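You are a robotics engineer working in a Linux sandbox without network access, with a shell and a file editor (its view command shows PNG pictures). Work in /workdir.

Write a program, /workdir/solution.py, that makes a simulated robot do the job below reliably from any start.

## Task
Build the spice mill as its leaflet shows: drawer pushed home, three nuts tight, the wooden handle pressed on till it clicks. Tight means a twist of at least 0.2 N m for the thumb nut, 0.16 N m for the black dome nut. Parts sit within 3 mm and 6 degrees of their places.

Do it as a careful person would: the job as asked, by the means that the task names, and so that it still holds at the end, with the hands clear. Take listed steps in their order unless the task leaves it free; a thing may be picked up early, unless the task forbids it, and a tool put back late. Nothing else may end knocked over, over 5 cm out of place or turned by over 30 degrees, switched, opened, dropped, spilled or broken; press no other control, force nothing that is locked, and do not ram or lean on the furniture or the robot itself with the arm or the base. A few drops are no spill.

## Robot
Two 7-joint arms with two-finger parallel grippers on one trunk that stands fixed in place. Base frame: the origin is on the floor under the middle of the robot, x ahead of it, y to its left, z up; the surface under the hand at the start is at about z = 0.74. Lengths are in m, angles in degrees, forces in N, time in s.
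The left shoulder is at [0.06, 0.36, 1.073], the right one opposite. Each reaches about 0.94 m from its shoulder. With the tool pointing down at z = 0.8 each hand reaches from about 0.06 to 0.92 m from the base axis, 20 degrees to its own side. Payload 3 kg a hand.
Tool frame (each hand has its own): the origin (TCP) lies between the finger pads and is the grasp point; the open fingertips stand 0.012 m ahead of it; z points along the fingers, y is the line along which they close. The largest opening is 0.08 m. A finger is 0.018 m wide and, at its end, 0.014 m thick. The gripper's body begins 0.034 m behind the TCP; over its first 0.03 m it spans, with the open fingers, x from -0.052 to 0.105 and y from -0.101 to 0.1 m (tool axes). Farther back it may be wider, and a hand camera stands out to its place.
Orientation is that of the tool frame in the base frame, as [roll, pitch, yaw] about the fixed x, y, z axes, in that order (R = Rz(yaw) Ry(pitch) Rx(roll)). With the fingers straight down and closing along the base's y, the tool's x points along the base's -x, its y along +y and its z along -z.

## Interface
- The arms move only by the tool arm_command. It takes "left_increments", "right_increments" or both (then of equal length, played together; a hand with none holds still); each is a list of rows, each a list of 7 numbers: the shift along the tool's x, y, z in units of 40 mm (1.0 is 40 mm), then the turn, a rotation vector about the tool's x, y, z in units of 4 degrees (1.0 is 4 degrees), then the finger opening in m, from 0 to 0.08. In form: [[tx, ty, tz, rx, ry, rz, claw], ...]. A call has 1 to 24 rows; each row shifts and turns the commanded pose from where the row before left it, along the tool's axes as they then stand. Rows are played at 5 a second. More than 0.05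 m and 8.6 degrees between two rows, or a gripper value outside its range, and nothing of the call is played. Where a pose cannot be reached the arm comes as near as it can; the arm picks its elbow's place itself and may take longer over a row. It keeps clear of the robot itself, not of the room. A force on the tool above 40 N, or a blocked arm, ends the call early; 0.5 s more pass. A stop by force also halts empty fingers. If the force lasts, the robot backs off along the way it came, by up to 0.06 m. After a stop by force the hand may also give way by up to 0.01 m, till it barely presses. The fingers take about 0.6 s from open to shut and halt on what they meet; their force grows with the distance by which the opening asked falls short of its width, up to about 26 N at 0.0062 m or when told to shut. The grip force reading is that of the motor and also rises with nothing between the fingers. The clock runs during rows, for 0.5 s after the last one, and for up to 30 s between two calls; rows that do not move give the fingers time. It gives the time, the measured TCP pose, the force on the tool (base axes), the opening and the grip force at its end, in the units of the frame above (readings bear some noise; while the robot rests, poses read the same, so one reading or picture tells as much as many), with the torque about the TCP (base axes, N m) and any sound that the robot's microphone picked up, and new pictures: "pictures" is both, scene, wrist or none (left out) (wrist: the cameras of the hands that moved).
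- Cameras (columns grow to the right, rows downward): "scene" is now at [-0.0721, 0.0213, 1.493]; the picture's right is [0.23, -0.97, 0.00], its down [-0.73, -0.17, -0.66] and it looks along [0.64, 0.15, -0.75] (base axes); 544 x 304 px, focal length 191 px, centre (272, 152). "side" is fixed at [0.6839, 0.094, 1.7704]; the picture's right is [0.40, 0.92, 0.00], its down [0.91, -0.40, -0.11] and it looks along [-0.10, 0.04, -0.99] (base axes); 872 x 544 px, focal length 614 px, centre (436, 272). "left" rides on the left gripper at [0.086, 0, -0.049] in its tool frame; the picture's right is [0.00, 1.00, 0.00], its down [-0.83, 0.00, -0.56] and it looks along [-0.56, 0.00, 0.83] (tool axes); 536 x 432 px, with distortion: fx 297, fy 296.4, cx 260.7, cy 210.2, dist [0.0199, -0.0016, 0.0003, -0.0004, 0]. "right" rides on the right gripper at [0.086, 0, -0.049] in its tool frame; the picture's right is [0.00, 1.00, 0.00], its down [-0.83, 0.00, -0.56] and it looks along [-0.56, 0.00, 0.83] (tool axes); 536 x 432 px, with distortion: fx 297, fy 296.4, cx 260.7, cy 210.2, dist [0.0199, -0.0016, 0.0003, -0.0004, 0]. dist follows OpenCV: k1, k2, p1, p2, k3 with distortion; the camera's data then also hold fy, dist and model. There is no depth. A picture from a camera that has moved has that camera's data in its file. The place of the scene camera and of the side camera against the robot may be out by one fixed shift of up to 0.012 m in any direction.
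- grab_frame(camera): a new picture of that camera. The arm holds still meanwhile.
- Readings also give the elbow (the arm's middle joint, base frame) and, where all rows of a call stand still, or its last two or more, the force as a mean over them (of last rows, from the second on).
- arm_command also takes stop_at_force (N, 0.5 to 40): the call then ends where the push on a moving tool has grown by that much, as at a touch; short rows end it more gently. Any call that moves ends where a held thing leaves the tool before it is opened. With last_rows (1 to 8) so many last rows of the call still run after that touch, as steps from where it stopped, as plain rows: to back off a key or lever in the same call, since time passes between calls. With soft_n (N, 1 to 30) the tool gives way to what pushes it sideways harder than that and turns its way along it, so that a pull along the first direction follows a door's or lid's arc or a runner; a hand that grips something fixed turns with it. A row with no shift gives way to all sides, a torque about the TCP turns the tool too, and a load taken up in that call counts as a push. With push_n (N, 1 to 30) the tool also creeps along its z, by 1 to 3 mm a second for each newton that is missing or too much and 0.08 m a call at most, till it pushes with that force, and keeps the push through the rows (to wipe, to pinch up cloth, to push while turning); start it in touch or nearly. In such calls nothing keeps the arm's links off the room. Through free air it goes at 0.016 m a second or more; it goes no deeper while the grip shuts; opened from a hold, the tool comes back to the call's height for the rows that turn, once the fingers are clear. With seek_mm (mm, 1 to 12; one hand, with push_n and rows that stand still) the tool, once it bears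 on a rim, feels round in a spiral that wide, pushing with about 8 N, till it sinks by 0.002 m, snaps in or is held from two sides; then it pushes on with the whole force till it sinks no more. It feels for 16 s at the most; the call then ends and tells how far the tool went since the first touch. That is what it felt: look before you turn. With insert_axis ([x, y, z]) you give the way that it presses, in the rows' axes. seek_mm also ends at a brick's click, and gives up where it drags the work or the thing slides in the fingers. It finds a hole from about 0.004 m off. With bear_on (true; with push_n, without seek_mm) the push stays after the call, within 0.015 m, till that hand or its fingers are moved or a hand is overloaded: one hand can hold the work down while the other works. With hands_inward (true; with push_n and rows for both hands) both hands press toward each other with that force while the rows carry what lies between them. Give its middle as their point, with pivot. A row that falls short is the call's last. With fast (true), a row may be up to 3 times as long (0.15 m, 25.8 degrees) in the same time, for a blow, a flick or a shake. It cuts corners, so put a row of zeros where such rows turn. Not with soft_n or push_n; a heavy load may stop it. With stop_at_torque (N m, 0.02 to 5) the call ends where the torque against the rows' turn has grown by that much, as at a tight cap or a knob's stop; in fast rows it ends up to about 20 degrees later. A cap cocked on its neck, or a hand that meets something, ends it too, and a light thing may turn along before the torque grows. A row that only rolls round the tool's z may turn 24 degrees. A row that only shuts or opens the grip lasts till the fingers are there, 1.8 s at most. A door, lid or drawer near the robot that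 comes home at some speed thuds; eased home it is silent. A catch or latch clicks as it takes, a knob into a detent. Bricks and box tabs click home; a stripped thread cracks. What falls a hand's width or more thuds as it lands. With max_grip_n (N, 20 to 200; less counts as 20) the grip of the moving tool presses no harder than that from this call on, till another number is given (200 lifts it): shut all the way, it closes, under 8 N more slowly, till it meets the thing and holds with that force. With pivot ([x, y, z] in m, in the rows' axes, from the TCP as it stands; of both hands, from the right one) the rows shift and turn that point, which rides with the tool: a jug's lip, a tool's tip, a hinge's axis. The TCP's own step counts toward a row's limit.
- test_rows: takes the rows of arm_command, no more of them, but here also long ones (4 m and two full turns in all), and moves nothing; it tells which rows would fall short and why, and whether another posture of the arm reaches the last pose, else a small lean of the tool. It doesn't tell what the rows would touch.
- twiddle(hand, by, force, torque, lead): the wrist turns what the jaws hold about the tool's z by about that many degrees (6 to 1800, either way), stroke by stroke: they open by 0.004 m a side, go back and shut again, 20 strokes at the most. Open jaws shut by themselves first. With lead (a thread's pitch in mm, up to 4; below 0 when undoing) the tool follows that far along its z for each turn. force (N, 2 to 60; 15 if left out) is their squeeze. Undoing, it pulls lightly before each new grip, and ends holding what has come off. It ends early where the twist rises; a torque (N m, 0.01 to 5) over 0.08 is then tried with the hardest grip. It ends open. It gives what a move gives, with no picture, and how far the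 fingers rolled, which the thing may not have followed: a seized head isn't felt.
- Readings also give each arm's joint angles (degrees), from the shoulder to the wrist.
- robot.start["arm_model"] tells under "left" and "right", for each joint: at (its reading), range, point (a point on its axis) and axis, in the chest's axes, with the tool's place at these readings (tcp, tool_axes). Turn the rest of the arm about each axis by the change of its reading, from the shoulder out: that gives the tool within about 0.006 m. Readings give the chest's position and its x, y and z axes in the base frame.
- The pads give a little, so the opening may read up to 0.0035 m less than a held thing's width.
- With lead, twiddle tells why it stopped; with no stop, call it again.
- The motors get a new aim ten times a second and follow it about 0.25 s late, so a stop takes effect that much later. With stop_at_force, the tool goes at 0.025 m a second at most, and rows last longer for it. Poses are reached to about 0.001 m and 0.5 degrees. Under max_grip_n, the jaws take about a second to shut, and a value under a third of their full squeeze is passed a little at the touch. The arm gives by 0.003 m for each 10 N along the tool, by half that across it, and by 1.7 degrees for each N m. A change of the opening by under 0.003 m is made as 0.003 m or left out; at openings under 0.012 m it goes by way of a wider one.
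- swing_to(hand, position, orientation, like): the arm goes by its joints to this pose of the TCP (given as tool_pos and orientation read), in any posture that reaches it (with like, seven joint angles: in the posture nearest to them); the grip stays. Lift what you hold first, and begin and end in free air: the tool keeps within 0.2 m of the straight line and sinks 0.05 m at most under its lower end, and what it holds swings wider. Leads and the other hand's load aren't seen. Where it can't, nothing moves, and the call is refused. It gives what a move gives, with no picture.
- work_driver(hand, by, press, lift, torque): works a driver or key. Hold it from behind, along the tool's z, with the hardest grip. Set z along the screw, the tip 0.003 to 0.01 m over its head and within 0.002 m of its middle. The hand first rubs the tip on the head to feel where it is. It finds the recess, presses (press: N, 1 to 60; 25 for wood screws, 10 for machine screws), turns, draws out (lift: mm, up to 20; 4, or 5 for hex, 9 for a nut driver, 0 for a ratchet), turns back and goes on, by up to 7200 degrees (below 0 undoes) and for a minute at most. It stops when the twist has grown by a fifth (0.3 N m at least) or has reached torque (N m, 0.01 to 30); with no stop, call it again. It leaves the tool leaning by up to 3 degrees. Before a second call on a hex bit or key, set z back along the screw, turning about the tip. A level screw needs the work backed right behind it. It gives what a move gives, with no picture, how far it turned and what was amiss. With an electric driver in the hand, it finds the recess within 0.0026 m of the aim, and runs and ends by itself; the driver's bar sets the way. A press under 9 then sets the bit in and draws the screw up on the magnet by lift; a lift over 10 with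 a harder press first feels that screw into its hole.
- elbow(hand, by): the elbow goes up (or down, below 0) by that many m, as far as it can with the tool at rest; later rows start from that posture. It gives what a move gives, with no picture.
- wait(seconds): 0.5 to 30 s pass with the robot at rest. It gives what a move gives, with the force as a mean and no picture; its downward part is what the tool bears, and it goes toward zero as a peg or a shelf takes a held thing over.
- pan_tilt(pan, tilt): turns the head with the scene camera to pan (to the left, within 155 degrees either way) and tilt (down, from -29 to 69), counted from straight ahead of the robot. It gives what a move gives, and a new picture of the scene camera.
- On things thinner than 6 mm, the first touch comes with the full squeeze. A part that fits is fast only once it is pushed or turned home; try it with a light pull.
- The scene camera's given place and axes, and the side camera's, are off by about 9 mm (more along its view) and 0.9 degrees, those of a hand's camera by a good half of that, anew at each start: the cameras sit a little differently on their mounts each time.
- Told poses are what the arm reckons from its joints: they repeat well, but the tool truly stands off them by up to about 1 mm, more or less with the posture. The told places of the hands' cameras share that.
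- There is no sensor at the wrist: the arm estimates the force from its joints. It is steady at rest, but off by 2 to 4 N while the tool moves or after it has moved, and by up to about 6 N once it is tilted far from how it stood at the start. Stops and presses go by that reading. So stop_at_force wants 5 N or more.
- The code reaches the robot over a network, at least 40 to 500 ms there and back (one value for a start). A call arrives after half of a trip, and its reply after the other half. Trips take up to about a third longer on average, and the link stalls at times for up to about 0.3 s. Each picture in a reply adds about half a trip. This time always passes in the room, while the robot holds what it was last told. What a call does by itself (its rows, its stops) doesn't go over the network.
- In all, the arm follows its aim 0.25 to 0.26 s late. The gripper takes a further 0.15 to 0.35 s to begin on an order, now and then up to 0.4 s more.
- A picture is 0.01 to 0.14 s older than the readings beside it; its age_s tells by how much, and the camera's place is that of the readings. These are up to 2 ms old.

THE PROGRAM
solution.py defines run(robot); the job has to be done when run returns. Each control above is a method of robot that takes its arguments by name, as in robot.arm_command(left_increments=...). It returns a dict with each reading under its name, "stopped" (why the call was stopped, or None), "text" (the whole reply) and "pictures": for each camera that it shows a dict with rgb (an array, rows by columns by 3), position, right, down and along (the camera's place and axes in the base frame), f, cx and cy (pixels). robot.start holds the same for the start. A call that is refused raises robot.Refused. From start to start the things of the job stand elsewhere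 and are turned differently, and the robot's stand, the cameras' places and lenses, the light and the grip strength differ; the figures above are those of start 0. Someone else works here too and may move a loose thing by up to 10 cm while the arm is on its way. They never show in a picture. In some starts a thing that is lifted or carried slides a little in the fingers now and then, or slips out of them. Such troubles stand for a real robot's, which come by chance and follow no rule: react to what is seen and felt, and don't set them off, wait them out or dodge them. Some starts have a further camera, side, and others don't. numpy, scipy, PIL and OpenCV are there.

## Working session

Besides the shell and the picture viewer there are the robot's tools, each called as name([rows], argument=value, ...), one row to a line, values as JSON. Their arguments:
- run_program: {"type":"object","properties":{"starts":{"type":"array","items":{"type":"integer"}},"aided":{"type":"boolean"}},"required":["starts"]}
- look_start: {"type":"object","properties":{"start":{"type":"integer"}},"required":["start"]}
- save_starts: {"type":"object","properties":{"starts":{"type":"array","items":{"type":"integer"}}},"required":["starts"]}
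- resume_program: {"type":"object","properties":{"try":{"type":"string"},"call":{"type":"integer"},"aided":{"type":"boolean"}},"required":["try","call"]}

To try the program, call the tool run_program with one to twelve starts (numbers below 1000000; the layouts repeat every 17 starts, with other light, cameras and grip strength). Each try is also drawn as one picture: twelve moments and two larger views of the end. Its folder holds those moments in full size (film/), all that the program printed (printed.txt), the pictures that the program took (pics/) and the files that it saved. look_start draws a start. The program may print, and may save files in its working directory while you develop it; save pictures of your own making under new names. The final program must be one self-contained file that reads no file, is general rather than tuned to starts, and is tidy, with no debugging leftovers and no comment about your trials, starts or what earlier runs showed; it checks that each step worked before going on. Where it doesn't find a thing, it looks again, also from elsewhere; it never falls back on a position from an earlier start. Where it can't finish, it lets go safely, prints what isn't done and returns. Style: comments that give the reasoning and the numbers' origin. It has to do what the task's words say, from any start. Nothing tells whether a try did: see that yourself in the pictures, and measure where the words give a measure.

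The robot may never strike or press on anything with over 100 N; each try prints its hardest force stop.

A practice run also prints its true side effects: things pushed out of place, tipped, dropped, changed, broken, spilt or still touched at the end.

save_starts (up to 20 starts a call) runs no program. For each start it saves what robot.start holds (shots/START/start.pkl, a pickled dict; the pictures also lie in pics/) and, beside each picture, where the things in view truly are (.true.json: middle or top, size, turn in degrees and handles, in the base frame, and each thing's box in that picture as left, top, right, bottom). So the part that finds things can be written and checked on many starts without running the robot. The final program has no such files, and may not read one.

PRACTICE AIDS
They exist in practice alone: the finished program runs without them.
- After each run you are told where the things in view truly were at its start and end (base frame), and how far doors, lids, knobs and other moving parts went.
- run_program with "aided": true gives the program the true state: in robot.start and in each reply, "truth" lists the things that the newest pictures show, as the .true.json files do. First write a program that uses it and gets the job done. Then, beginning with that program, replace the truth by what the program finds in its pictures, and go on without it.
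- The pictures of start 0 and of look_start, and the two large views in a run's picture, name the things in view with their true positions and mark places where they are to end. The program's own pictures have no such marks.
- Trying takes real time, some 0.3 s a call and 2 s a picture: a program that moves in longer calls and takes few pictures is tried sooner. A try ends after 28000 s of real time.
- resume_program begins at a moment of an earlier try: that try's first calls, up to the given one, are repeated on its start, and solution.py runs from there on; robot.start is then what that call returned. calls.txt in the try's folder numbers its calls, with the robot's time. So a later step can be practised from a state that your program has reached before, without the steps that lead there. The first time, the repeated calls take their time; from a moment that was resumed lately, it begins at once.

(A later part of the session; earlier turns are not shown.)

View /workdir/pics/maps.png

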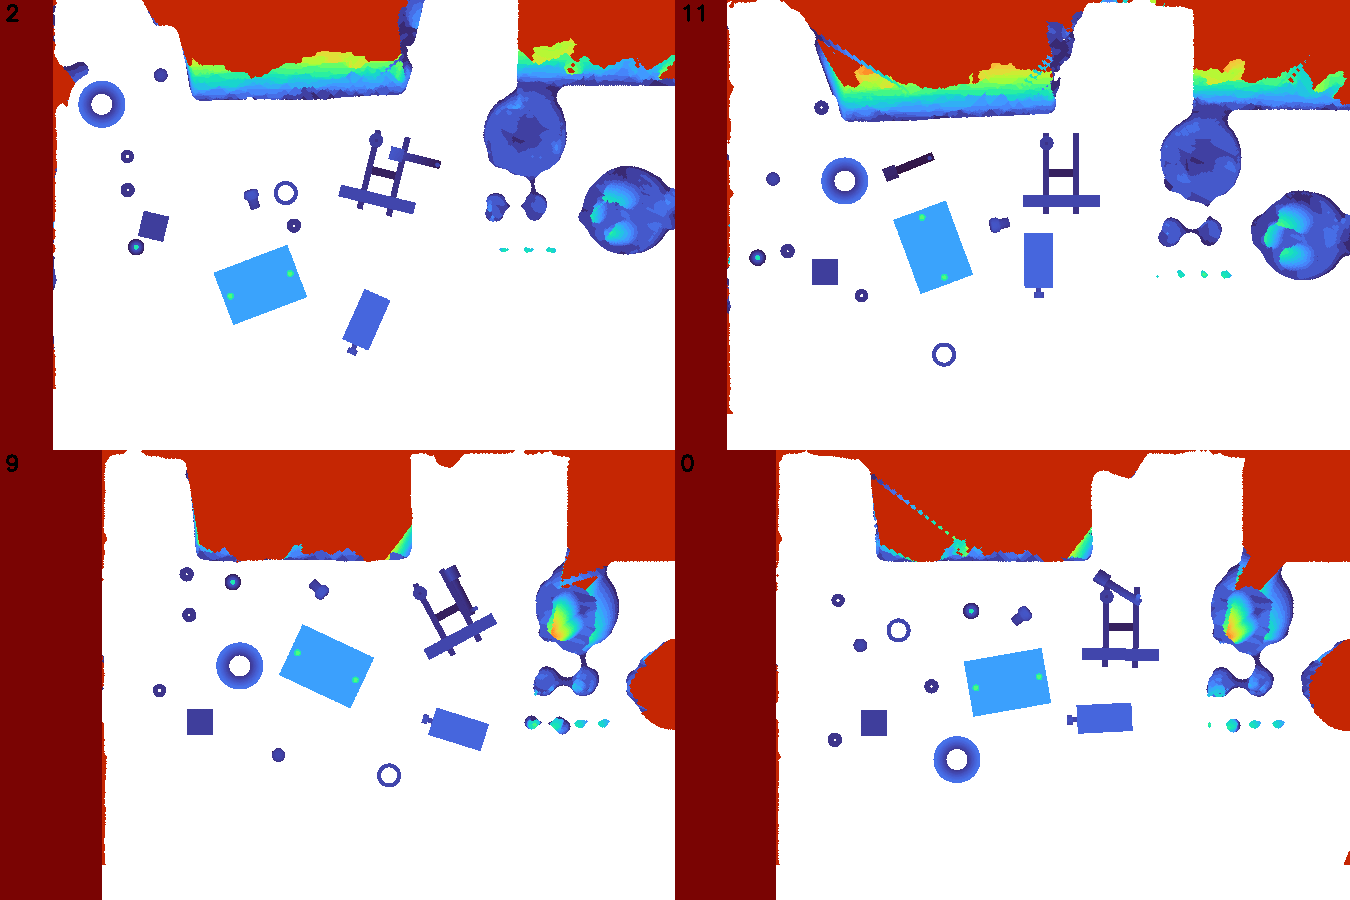

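```bash
cd /workdir && ls -la . src dev && wc -l src/*
```

```text
.:
total 124
drwxr-xr-x  9 agent agent  4096 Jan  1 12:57 .
drwxr-xr-x 22 root  root   4096 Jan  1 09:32 ..
drwxr-xr-x  2 agent agent  4096 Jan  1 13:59 cache
drwxr-xr-x  2 agent agent  4096 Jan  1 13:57 dev
drwxr-xr-x  2 agent agent  4096 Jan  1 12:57 pics
drwxr-xr-x 42 agent agent  4096 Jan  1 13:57 runs
drwxr-xr-x 19 agent agent  4096 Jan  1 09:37 shots
-rw-r--r--  1 agent agent 75527 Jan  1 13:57 solution.py
drwxr-xr-x  2 agent agent  4096 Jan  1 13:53 src
drwxr-xr-x  3 agent agent  4096 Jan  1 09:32 start0
-rw-r--r--  1 agent agent   464 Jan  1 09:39 tt.py

dev:
total 224
drwxr-xr-x 2 agent agent 4096 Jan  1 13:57 .
drwxr-xr-x 9 agent agent 4096 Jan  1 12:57 ..
-rw-r--r-- 1 agent agent 2279 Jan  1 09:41 base0.py
-rw-r--r-- 1 agent agent 3847 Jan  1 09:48 cal.py
-rw-r--r-- 1 agent agent 3276 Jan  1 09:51 fit0.py
-rw-r--r-- 1 agent agent 2906 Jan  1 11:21 h1.py
-rw-r--r-- 1 agent agent  162 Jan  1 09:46 head0.py
-rw-r--r-- 1 agent agent 1058 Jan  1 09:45 k.py
-rw-r--r-- 1 agent agent 3999 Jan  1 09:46 kin0.py
-rw-r--r-- 1 agent agent 2771 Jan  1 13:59 lib.py
-rw-r--r-- 1 agent agent 1534 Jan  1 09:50 m0.py
-rw-r--r-- 1 agent agent 2726 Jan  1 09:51 m1.py
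-rw-r--r-- 1 agent agent 1097 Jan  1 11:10 m2.py
-rw-r--r-- 1 agent agent  694 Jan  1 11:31 m3.py
-rwxr-xr-x 1 agent agent   91 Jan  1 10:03 mk.sh
-rwxr-xr-x 1 agent agent  135 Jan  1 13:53 mk2.sh
-rw-r--r-- 1 agent agent 3245 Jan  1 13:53 p1.py
-rw-r--r-- 1 agent agent  983 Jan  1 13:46 p2.py
-rw-r--r-- 1 agent agent  627 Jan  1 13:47 p3.py
-rw-r--r-- 1 agent agent  777 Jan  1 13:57 p4.py
-rw-r--r-- 1 agent agent  162 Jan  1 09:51 parts0.py
-rw-r--r-- 1 agent agent 1322 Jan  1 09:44 plot.py
-rw-r--r-- 1 agent agent 2153 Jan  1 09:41 t1.py
-rw-r--r-- 1 agent agent  823 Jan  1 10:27 t10.py
-rw-r--r-- 1 agent agent  712 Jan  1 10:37 t11.py
-rw-r--r-- 1 agent agent  647 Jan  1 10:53 t12.py
-rw-r--r-- 1 agent agent 1436 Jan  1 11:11 t13.py
-rw-r--r-- 1 agent agent  666 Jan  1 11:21 t14.py
-rw-r--r-- 1 agent agent  763 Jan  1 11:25 t15.py
-rw-r--r-- 1 agent agent  703 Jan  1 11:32 t16.py
-rw-r--r-- 1 agent agent  138 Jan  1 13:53 t17.py
-rw-r--r-- 1 agent agent 1132 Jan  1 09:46 t2.py
-rw-r--r-- 1 agent agent 1681 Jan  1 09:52 t3.py
-rw-r--r-- 1 agent agent  887 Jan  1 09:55 t4.py
-rw-r--r-- 1 agent agent 1969 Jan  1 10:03 t5.py
-rw-r--r-- 1 agent agent 1499 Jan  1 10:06 t6.py
-rw-r--r-- 1 agent agent  620 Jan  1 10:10 t7.py
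-rw-r--r-- 1 agent agent  998 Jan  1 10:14 t8.py
-rw-r--r-- 1 agent agent 1190 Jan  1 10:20 t9.py
-rw-r--r-- 1 agent agent 1270 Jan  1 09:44 u.py
-rw-r--r-- 1 agent agent  321 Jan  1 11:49 v1.py
-rw-r--r-- 1 agent agent 2112 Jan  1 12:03 v10.py
-rw-r--r-- 1 agent agent  388 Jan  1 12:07 v11.py
-rw-r--r-- 1 agent agent  720 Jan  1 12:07 v12.py
-rw-r--r-- 1 agent agent  964 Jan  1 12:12 v13.py
-rw-r--r-- 1 agent agent  555 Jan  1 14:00 v15.py
-rw-r--r-- 1 agent agent  620 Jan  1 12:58 v16.py
-rw-r--r-- 1 agent agent  809 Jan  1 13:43 v17.py
-rw-r--r-- 1 agent agent 2127 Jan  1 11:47 v2.py
-rw-r--r-- 1 agent agent 1236 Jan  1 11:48 v3.py
-rw-r--r-- 1 agent agent  783 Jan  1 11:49 v4.py
-rw-r--r-- 1 agent agent 1183 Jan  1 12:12 v5.py
-rw-r--r-- 1 agent agent 1024 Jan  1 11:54 v6.py
-rw-r--r-- 1 agent agent  771 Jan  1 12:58 v7.py
-rw-r--r-- 1 agent agent  760 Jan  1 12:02 v8.py
-rw-r--r-- 1 agent agent  731 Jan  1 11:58 v9.py

src:
total 100
drwxr-xr-x 2 agent agent  4096 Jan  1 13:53 .
drwxr-xr-x 9 agent agent  4096 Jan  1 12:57 ..
-rw-r--r-- 1 agent agent   768 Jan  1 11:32 a_head.py
-rw-r--r-- 1 agent agent  2106 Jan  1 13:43 b_geom.py
-rw-r--r-- 1 agent agent  7974 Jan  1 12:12 c_shape.py
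-rw-r--r-- 1 agent agent  7399 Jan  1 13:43 d_parts.py
-rw-r--r-- 1 agent agent  7899 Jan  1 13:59 e_view.py
-rw-r--r-- 1 agent agent  7170 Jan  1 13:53 e_wfit.py
-rw-r--r-- 1 agent agent  6722 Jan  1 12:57 e_xfind.py
-rw-r--r-- 1 agent agent  9927 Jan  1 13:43 f_arm.py
-rw-r--r-- 1 agent agent  7424 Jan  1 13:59 g_room.py
-rw-r--r-- 1 agent agent  9613 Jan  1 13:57 h_plan.py
-rw-r--r-- 1 agent agent 10090 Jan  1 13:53 i_job.py
   24 src/a_head.py
   90 src/b_geom.py
  167 src/c_shape.py
  126 src/d_parts.py
  156 src/e_view.py
  139 src/e_wfit.py
  120 src/e_xfind.py
  191 src/f_arm.py
  123 src/g_room.py
  164 src/h_plan.py
  200 src/i_job.py
 1500 total
```

```bash
cd /workdir && cat src/a_head.py src/b_geom.py src/c_shape.py src/d_parts.py
```

```text
"""Builds the spice mill in the twelve steps of its leaflet.

The hand cameras survey the table, which calibrates them, shows the parts and
gives a map of all else that stands there.  Each part is then looked at from
close by, gripped, measured in the fingers, lowered onto the mill by feel and
looked at again.  A step that fails is begun anew from a fresh look.
"""
from functools import cached_property, lru_cache
from itertools import combinations, product

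import cv2
import numpy as np
from numpy.linalg import inv, norm
from scipy.optimize import least_squares
from scipy.spatial.transform import Rotation

MM = 0.001
TABLE = 0.74   # as the task gives it; the survey measures it anew


class Trouble(Exception):
    """A step went otherwise than planned."""


# ---------------------------------------------------------------------------
# Poses are 4 x 4 matrices; lengths are in m and angles in degrees.
# ---------------------------------------------------------------------------

def turn(axis, angle):
    """Rotation about the axis 0, 1 or 2; an array of angles gives a stack."""
    a = np.radians(angle)
    i, j = (axis + 1) % 3, (axis + 2) % 3
    T = np.tile(np.eye(4), np.shape(a) + (1, 1))
    T[..., i, i] = T[..., j, j] = np.cos(a)
    T[..., j, i] = np.sin(a)
    T[..., i, j] = -np.sin(a)
    return T


def rx(angle):
    return turn(0, angle)


def ry(angle):
    return turn(1, angle)


def rz(angle):
    return turn(2, angle)


def shift(x=0.0, y=0.0, z=0.0):
    T = np.eye(4)
    T[:3, 3] = x, y, z
    return T


def mm(x=0.0, y=0.0, z=0.0):
    return shift(x * MM, y * MM, z * MM)


def pose(position, rotation):
    T = shift(*position)
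    T[:3, :3] = rotation
    return T


def twist(v):
    """The pose of a shift v[:3] with a rotation vector v[3:] (radians)."""
    T = np.tile(np.eye(4), v.shape[:-1] + (1, 1))
    T[..., :3, :3], T[..., :3, 3] = Rotation.from_rotvec(v[..., 3:]).as_matrix(), v[..., :3]
    return T


def apply(T, points):
    return points @ np.swapaxes(T[..., :3, :3], -1, -2) + T[..., None, :3, 3]


def rotvec(T):
    return Rotation.from_matrix(T[:3, :3]).as_rotvec()


def angle_of(T):
    return np.degrees(norm(rotvec(T)))


def yaw_of(T):
    return np.degrees(np.arctan2(T[1, 0], T[0, 0]))


def tilt_of(T):
    return np.degrees(np.arccos(np.clip(T[2, 2], -1, 1)))


def apart(A, B):
    return norm(A[:3, 3] - B[:3, 3])


def wrap(angle, period=360):
    return (angle + period / 2) % period - period / 2


def unit(v):
    return v / np.maximum(norm(v, axis=-1, keepdims=True), 1e-12)


def between(A, B, share):
    """The pose part of the way from A to B, straight and turning evenly."""
    T = A @ twist(np.r_[0, 0, 0, share * rotvec(inv(A) @ B)])
    T[:3, 3] = A[:3, 3] + share * (B[:3, 3] - A[:3, 3])
    return T


DOWN = ry(180)   # fingers down, closing along y, camera on the robot's side
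# ---------------------------------------------------------------------------
# Shapes.  They are written in mm and serve both for finding a thing in a
# picture (edges, colours) and for keeping clear of it (distances).
# ---------------------------------------------------------------------------

def spread(a, b, step):
    """Evenly spaced points along the line from a to b."""
    n = max(1, int(round(norm(np.subtract(b, a)) / step)))
    return a + np.multiply.outer((np.arange(n) + 0.5) / n, np.subtract(b, a))


# Mean and spread of each material's log brightness, log red to green and log
# blue to green, all against the table's, as the hand cameras show them.
COLOURS = {
    "wood": ((-0.1, 0.06, -0.1), (0.45, 0.035, 0.06)),
    "walnut": ((-0.75, 0.1, 0.03), (0.3, 0.05, 0.1)),
    "black": ((-1.05, -0.22, 0.36), (0.4, 0.07, 0.11)),
    "iron": ((-0.85, -0.14, 0.22), (0.5, 0.06, 0.11)),
    "steel": ((-0.3, -0.07, 0.19), (0.4, 0.06, 0.08)),
    "brass": ((-0.75, 0.12, -0.68), (0.5, 0.09, 0.28)),
    "copper": ((-1.0, 0.45, -0.33), (0.6, 0.18, 0.2)),
    "red": ((-0.8, 0.85, 0.16), (0.4, 0.28, 0.14)),
    "white": ((0.45, -0.08, 0.12), (0.2, 0.04, 0.06)),
}
BARE = (-0.2, 0, 0), (0.5, 0.025, 0.045)   # the same for the table itself


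class Box:
    def __init__(self, x, y, z, colour="black"):
        self.low, self.high = np.array([x, y, z], float).T * MM
        self.colour = colour

    def distance(self, p):
        d = np.maximum(self.low - p, p - self.high)
        return norm(np.maximum(d, 0), axis=-1) + np.minimum(d.max(-1), 0)

    def edges(self, step):
        """Rows of a point and the edge's direction there."""
        rows = []
        for axis in range(3):
            for side in product((False, True), repeat=2):
                a = np.where(np.insert(side, axis, False), self.high, self.low)
                b = np.where(np.insert(side, axis, True), self.high, self.low)
                rows += [np.r_[p, unit(b - a)] for p in spread(a, b, step)]
        return np.array(rows)

    def skin(self, step):
        """Rows of a point and the outward normal."""
        rows = []
        for axis, out in product(range(3), (-1, 1)):
            ticks = [spread([a], [b], step)[:, 0] for a, b in zip(self.low, self.high)]
            ticks[axis] = [self.high[axis] if out > 0 else self.low[axis]]
            rows += [np.r_[p, out * np.eye(3)[axis]] for p in product(*ticks)]
        return np.array(rows)


class Lathe:
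    """A closed (radius, height) outline, counter-clockwise, turned about z."""

    def __init__(self, outline, colour=None, at=np.eye(4)):
        self.corners = np.array(outline, float) * MM
        self.sides = np.roll(self.corners, -1, 0) - self.corners
        self.normals = unit(np.c_[self.sides[:, 1], np.zeros(len(outline)), -self.sides[:, 0]])
        self.sharp = (self.normals * np.roll(self.normals, 1, 0)).sum(1) < np.cos(np.radians(34))
        self.colour, self.at = colour, at
        r, z = self.corners[:, 0].max(), self.corners[:, 1]
        hull = apply(at, np.array(list(product((-r, r), (-r, r), (z.min(), z.max())))))
        self.low, self.high = hull.min(0), hull.max(0)

    def distance(self, p):
        p = (p - self.at[:3, 3]) @ self.at[:3, :3]
        r, z = np.hypot(p[..., 0], p[..., 1]), p[..., 2]
        nearest, inside = np.full(r.shape, np.inf), np.zeros(r.shape, bool)
        for (r0, z0), (dr, dz) in zip(self.corners, self.sides):
            if r0 == 0 and dr == 0:
                continue
            t = np.clip(((r - r0) * dr + (z - z0) * dz) / (dr * dr + dz * dz), 0, 1)
            nearest = np.minimum(nearest, np.hypot(r - r0 - t * dr, z - z0 - t * dz))
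            if dz:
                inside ^= ((z > z0) != (z > z0 + dz)) & (r < r0 + (z - z0) * dr / dz)
        return np.where(inside, -nearest, nearest)

    def ring(self, r, z, direction, count):
        R = (self.at @ rz((np.arange(count) + 0.5) * 360 / count))[:, :3]
        return np.c_[R @ [r, 0, z, 1], R @ np.r_[direction, 0]]

    def edges(self, step):
        return np.vstack([self.ring(r, z, [0, 1, 0], max(16, int(2 * np.pi * r / step)))
                          for r, z in self.corners[self.sharp] if r > 0])

    def bands(self, step):
        """Radius, height and outward normal along the outline."""
        return [(r, z, normal) for corner, side, normal in zip(self.corners, self.sides, self.normals)
                for r, z in spread(corner, corner + side, step) if r > 0]

    def skin(self, step):
        return np.vstack([self.ring(r, z, normal, max(4, int(2 * np.pi * r / step))) for r, z, normal in self.bands(step)])

    def curved(self, step):
        """The skin every 6 degrees, both round the axis and across the soft corners."""
        soft = [(*self.corners[k], unit(normal)) for k in np.flatnonzero(~self.sharp)
                for normal in spread(self.normals[k - 1], self.normals[k], np.radians(6))]
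        return np.vstack([self.ring(r, z, normal, 60) for r, z, normal in self.bands(step) + soft if abs(normal[2]) < 0.99])


def rod(radius, z0, z1, colour=None, at=np.eye(4)):
    return Lathe([(0, z0), (radius, z0), (radius, z1), (0, z1)], colour, at)


def tube(bore, radius, z0, z1, colour):
    return Lathe([(bore, z0), (radius, z0), (radius, z1), (bore, z1)], colour)


class Shape:
    """Solids less cuts, with sample points on the edges and on the skin."""

    def __init__(self, solids, cuts=(), step=2):
        self.solids, self.cuts, self.step = solids, cuts, step * MM
        self.matt = [s for s in solids if s.colour]   # a mirror has no colour, and its edges do not show
        self.low = np.min([s.low for s in solids], 0)
        self.high = np.max([s.high for s in solids], 0)
        self.middle, self.radius = (self.low + self.high) / 2, norm(self.high - self.low) / 2

    def distance(self, p, within=0.03):
        """Signed distance of points; all that is farther reads as `within`."""
        d = np.full(p.shape[:-1], within)
        for solid in self.solids:
            near = ((p > solid.low - within) & (p < solid.high + within)).all(-1)
            if near.any():
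                d[near] = np.minimum(d[near], solid.distance(p[near]))
        for cut in self.cuts:
            near = ((p > cut.low) & (p < cut.high)).all(-1)
            if near.any():
                d[near] = np.maximum(d[near], -cut.distance(p[near]))
        return d

    @cached_property
    def edges(self):
        """Of the eight points round a real edge, an odd number of pairs is solid."""
        rows = np.vstack([s.edges(self.step) for s in [*self.matt, *self.cuts]])
        u = unit(np.cross(rows[:, 3:], [0.31, 0.53, 0.79]))
        v = np.cross(rows[:, 3:], u)
        a = np.radians(np.arange(0, 360, 7.5))[:, None, None]
        solid = (self.distance(rows[:, :3] + 0.2 * MM * (np.cos(a) * u + np.sin(a) * v), MM) < 0).mean(0)
        return rows[(solid > 0.05) & (solid < 0.95) & (np.abs(solid - 0.5) > 0.06)]

    def exposed(self, rows):
        out = 0.2 * MM * rows[:, 3:6]
        return (self.distance(rows[:, :3] + out, MM) > 0) & (self.distance(rows[:, :3] - out, MM) < 0)

    @cached_property
    def curved(self):
        """Points and normals all round the curved faces, for their outlines."""
        rows = np.vstack([s.curved(self.step) for s in self.matt if isinstance(s, Lathe)] + [np.zeros((0, 6))])
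        return rows[self.exposed(rows)]

    @cached_property
    def skin(self):
        """Rows of a point, its normal and the number of its colour."""
        rows = np.vstack([np.insert(s.skin(2 * self.step), 6, [*COLOURS, None].index(s.colour), 1) for s in self.solids])
        return rows[self.exposed(rows)]

    @cached_property
    def dust(self):
        """Points that lie thick enough on the solids to leave no cell of a map out."""
        rows = np.vstack([s.skin(1.3 * MM) for s in self.solids])
        return np.vstack([rows[self.distance(rows[:, :3], MM) < 0.1 * MM, :3], self.edges[:, :3]])
# ---------------------------------------------------------------------------
# The kit.  Sizes were measured in close pictures of the parts.  Each origin
# is the middle of the underside; the case's +x is its open end.
# ---------------------------------------------------------------------------

CASE = Shape([Box((-78, 78), (-55, 55), (0, 12), "black"), Box((-72, 72), (-47.5, 47.5), (12, 50), "walnut"),
              Box((-78, 78), (-55, 55), (50, 64), "walnut")]
             + [Lathe([(0, 64), (6, 64), (6, 105), (3, 105), (3, 125), (0, 125)], "steel", mm(x)) for x in (-64, 64)],
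             [Box((-40, 90), (-28, 28), (12, 50)), rod(23.4, 56, 64), rod(4.3, 50, 56)], step=3)
DRAWER = Shape([Box((-63.5, 38), (-27.5, 27.5), (0, 35.5), "wood"), Box((38, 44.4), (-27.5, 27.5), (0, 35.5), "walnut"),
                Lathe([(0, 44.4), (4, 44.4), (4, 55.5), (8.5, 55.5), (8.5, 64.5), (0, 64.5)], "brass",
                      mm(z=17.7) @ ry(90))],
               [Box((-60, 34.5), (-24, 24), (3, 35.5))], step=3)
RING = Shape([tube(17, 23, 0, 22, "iron")])
SPINDLE = Shape([Lathe([(0, 0), (4, 0), (4, 5), (15.5, 5), (7, 25), (0, 25)], "iron"), rod(4, 25, 81, "steel"),
                 Box((-3, 3), (-3, 3), (81, 92), "steel"), rod(3, 92, 105, "steel")])
HOPPER = Shape([Lathe([(23.5, 0), (29, 0), (29, 14), (46, 38), (46, 40), (43, 40), (22, 15), (22, 13)], "copper")], step=3)
BAR = Shape([Box((-76, 76), (-11, 11), (0, 8), "black")], [rod(4.6, 0, 8), rod(3.9, 0, 8, at=mm(-64)), rod(3.9, 0, 8, at=mm(64))])
NUT = Shape([Lathe([(3.3, 0), (8.8, 0), (8.8, 4), (13.3, 4), (13.3, 15), (3.3, 15)], "brass")])
WASHER = Shape([tube(4.4, 13, 0, 4, "white")])
COLLAR = Shape([tube(4.4, 12.3, 0, 14.5, None), tube(4.4, 12.3, 14.5, 15, "steel")])
CRANK = Shape([Box((-12, 12), (-12, 12), (0, 10), "red"), Box((12, 91), (-7, 7), (0, 4), "red"), rod(3, 4, 22, "steel", mm(83.5))],
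              [Box((-3.4, 3.4), (-3.4, 3.4), (0, 10))])
DOME = Shape([Lathe([(3, 0), (12.7, 0), (12.7, 12), (11.5, 16.5), (9.5, 18.5), (6.5, 20.5), (3.5, 21.6), (0, 22), (0, 15), (3, 15)], "black")])
HANDLE = Shape([Lathe([(2.8, 0), (9, 0), (9, 18.5), (14, 22.65), (14, 31), (13.4, 33), (12.3, 34.5), (10.5, 35.5), (0, 36), (0, 20), (2.8, 20)], "wood")])
REST = Shape([Box((-35, -25), (-80, 80), (0, 14), "wood"), Box((25, 35), (-80, 80), (0, 14), "wood"), Box((-25, 25), (-7, 7), (0, 7), "wood")], step=3)
HOLDER = Shape([Box((-25, 25), (-25, 25), (0, 18), "wood")], [rod(5, 0, 18)], step=3)


def lying(shape, height, roll=0.0, pitch=0.0):
    """The pose of a shape that is rolled and pitched, with its middle so many mm above the table."""
    return mm(z=height) @ ry(pitch) @ rx(roll) @ shift(*-shape.middle)


class Grasp:
    """The tool's pose in a part's frame, and the part's width there in mm."""

    def __init__(self, pose, width, cost=0.0):
        self.pose, self.width, self.cost = pose, width * MM, cost
        self.opening = self.width + 10 * MM


def fingertips(tip, lean=0, x=0, spin=0):
    """The tool with its fingertips' lowest corner `tip` mm up.  A positive lean lifts the camera."""
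    a = np.radians(lean)
    return mm(x, 0, tip + 12 * np.cos(a) + 9 * abs(np.sin(a))) @ rz(spin) @ ry(lean) @ DOWN


def pinches(width, tip, leans=(0, 15, -15, 28, 40, 50), x=0, spins=(0,), cost=0):
    return [Grasp(fingertips(tip, lean, x, spin), width, cost + (lean / 25) ** 2) for lean in leans for spin in spins]


class Kind:
    """`period` is the turn after which a part looks the same (0 if it is round), `rests` are the ways it may
    lie about, and `doubt` is how far it may be from the nearest of them, in mm and degrees."""

    def __init__(self, name, shape, period, grasps=(), rests=(np.eye(4),), doubt=None, count=1):
        self.name, self.shape, self.period, self.count = name, shape, period, count
        self.grasps = sorted(grasps, key=lambda grasp: grasp.cost)
        self.rests = [shift(*-apply(rest, shape.middle[None])[0, :2]) @ rest for rest in rests]
        self.doubt = np.array(doubt or (2, 2, 0, 0, 0, 3 if period else 0), float)
        self.turns = rz(np.arange(0, 360, period or 15))


class Thing:
    def __init__(self, kind, pose):
        self.kind, self.name, self.shape, self.pose = kind, kind.name, kind.shape, pose

    @property
    def middle(self):
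        return apply(self.pose, self.shape.middle[None])[0]


# Fingers stay clear of what a part sinks into or is laid on, and the palm stays above the spindle's top.
ON_RAILS = np.eye(4), mm(z=14)
KINDS = {kind.name: kind for kind in (
    Kind("case", CASE, 180),
    # The hopper is wider than the jaws, so it is pinched by its wall, which slopes by 36 degrees.
    Kind("hopper", HOPPER, 0, [Grasp(mm(0, -45, 40) @ rx(36) @ rz(spin) @ DOWN, 6.5) for spin in (0, 180)]),
    Kind("drawer", DRAWER, 360, pinches(55, 15, (-20, -12), 34, (180,)) + pinches(55, 15, (30, 42), 34, cost=1)),
    Kind("bar", BAR, 180, pinches(22, 1.2, (0, 15), 40, (180,)) + pinches(22, 1.2, (0, 15, 37), 40, cost=0.5), ON_RAILS),
    # A crank that has rolled over is held by the ends of its hub, above the arm.
    Kind("crank", CRANK, 360, pinches(24, 2, spins=(0, 180)) + pinches(24, 5, (0, 20, -20, 37, -37), spins=(90, 270), cost=2),
         [lying(CRANK, *way) for way in ((11,), (26,), (21, 0, 11), (15, 38), (15, -38), (22, 38, -8), (22, -38, -8))],
         (2, 2, 3, 8, 6, 4)),
    # At 37 degrees a corner of the fingertip is right under the grasp point.
    Kind("washer", WASHER, 0, pinches(26, 1, (0, 37)), ON_RAILS),
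    Kind("ring", RING, 0, pinches(46, 10)),
    Kind("nut", NUT, 0, pinches(26.6, 4.5), count=2),
    Kind("spindle", SPINDLE, 0, pinches(8, 63)),
    Kind("dome", DOME, 0, pinches(25.4, 3)),
    Kind("collar", COLLAR, 0, pinches(24.6, 4)),
    Kind("rest", REST, 180),
    Kind("holder", HOLDER, 90),
    # The handle lies on its head and the end of its stem, so the hand leans both there and on the mill.
    Kind("handle", HANDLE, 0, [Grasp(mm(z=27) @ ry(lean) @ DOWN @ mm(z=-2.5), 28, cost)
                               for lean, cost in ((-52, 0), (52, 0.5), (-66, 1), (66, 1.5), (-38, 1), (38, 1.5))],
         [lying(HANDLE, 12.7, 0, 77.55)], (2, 2, 0, 0, 0, 8)),
)}


class Step:
    """A part's seat in the case's frame, the pose in which the hand lets go of it, and the way in
    mm back from there to where the part is clear of the mill."""

    def __init__(self, name, seat, back, leave=np.eye(4), wiggle=()):
        self.kind, self.seat, self.leave, self.wiggle = KINDS[name], seat, leave @ seat, wiggle
        self.back = np.array(back if np.ndim(back) else (0, 0, back)) * MM


# The leaflet's order.  Nuts slide on till 6 mm over their seats, where the thread begins.  The wiggles
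# are turns to try: the bar has two studs to meet, and the crank's square hole has 17 degrees of play.
STEPS = [
    Step("drawer", mm(30, 0, 12), (64, 0, 0), mm(48, 0, 1)),
    Step("ring", mm(z=56), 8),
    Step("spindle", mm(z=51), 27),
    Step("hopper", mm(z=64), 92),
    Step("bar", mm(z=105), 51, wiggle=(1, -1, 2, -2)),
    Step("nut", mm(64, 0, 113), 6.4, mm(z=5.6)),
    Step("nut", mm(-64, 0, 113), 6.4, mm(z=5.6)),
    Step("washer", mm(z=113), 43),
    Step("collar", mm(z=117), 39),
    Step("crank", mm(z=133), 23, wiggle=(13, 26, 39, -13, -26, -39, 45, 19, -19, 32, -32, 6, -6)),
    Step("dome", mm(z=143), 7, mm(z=6)),
    Step("handle", mm(83.5, 0, 137), 16, mm(z=2)),
]
```

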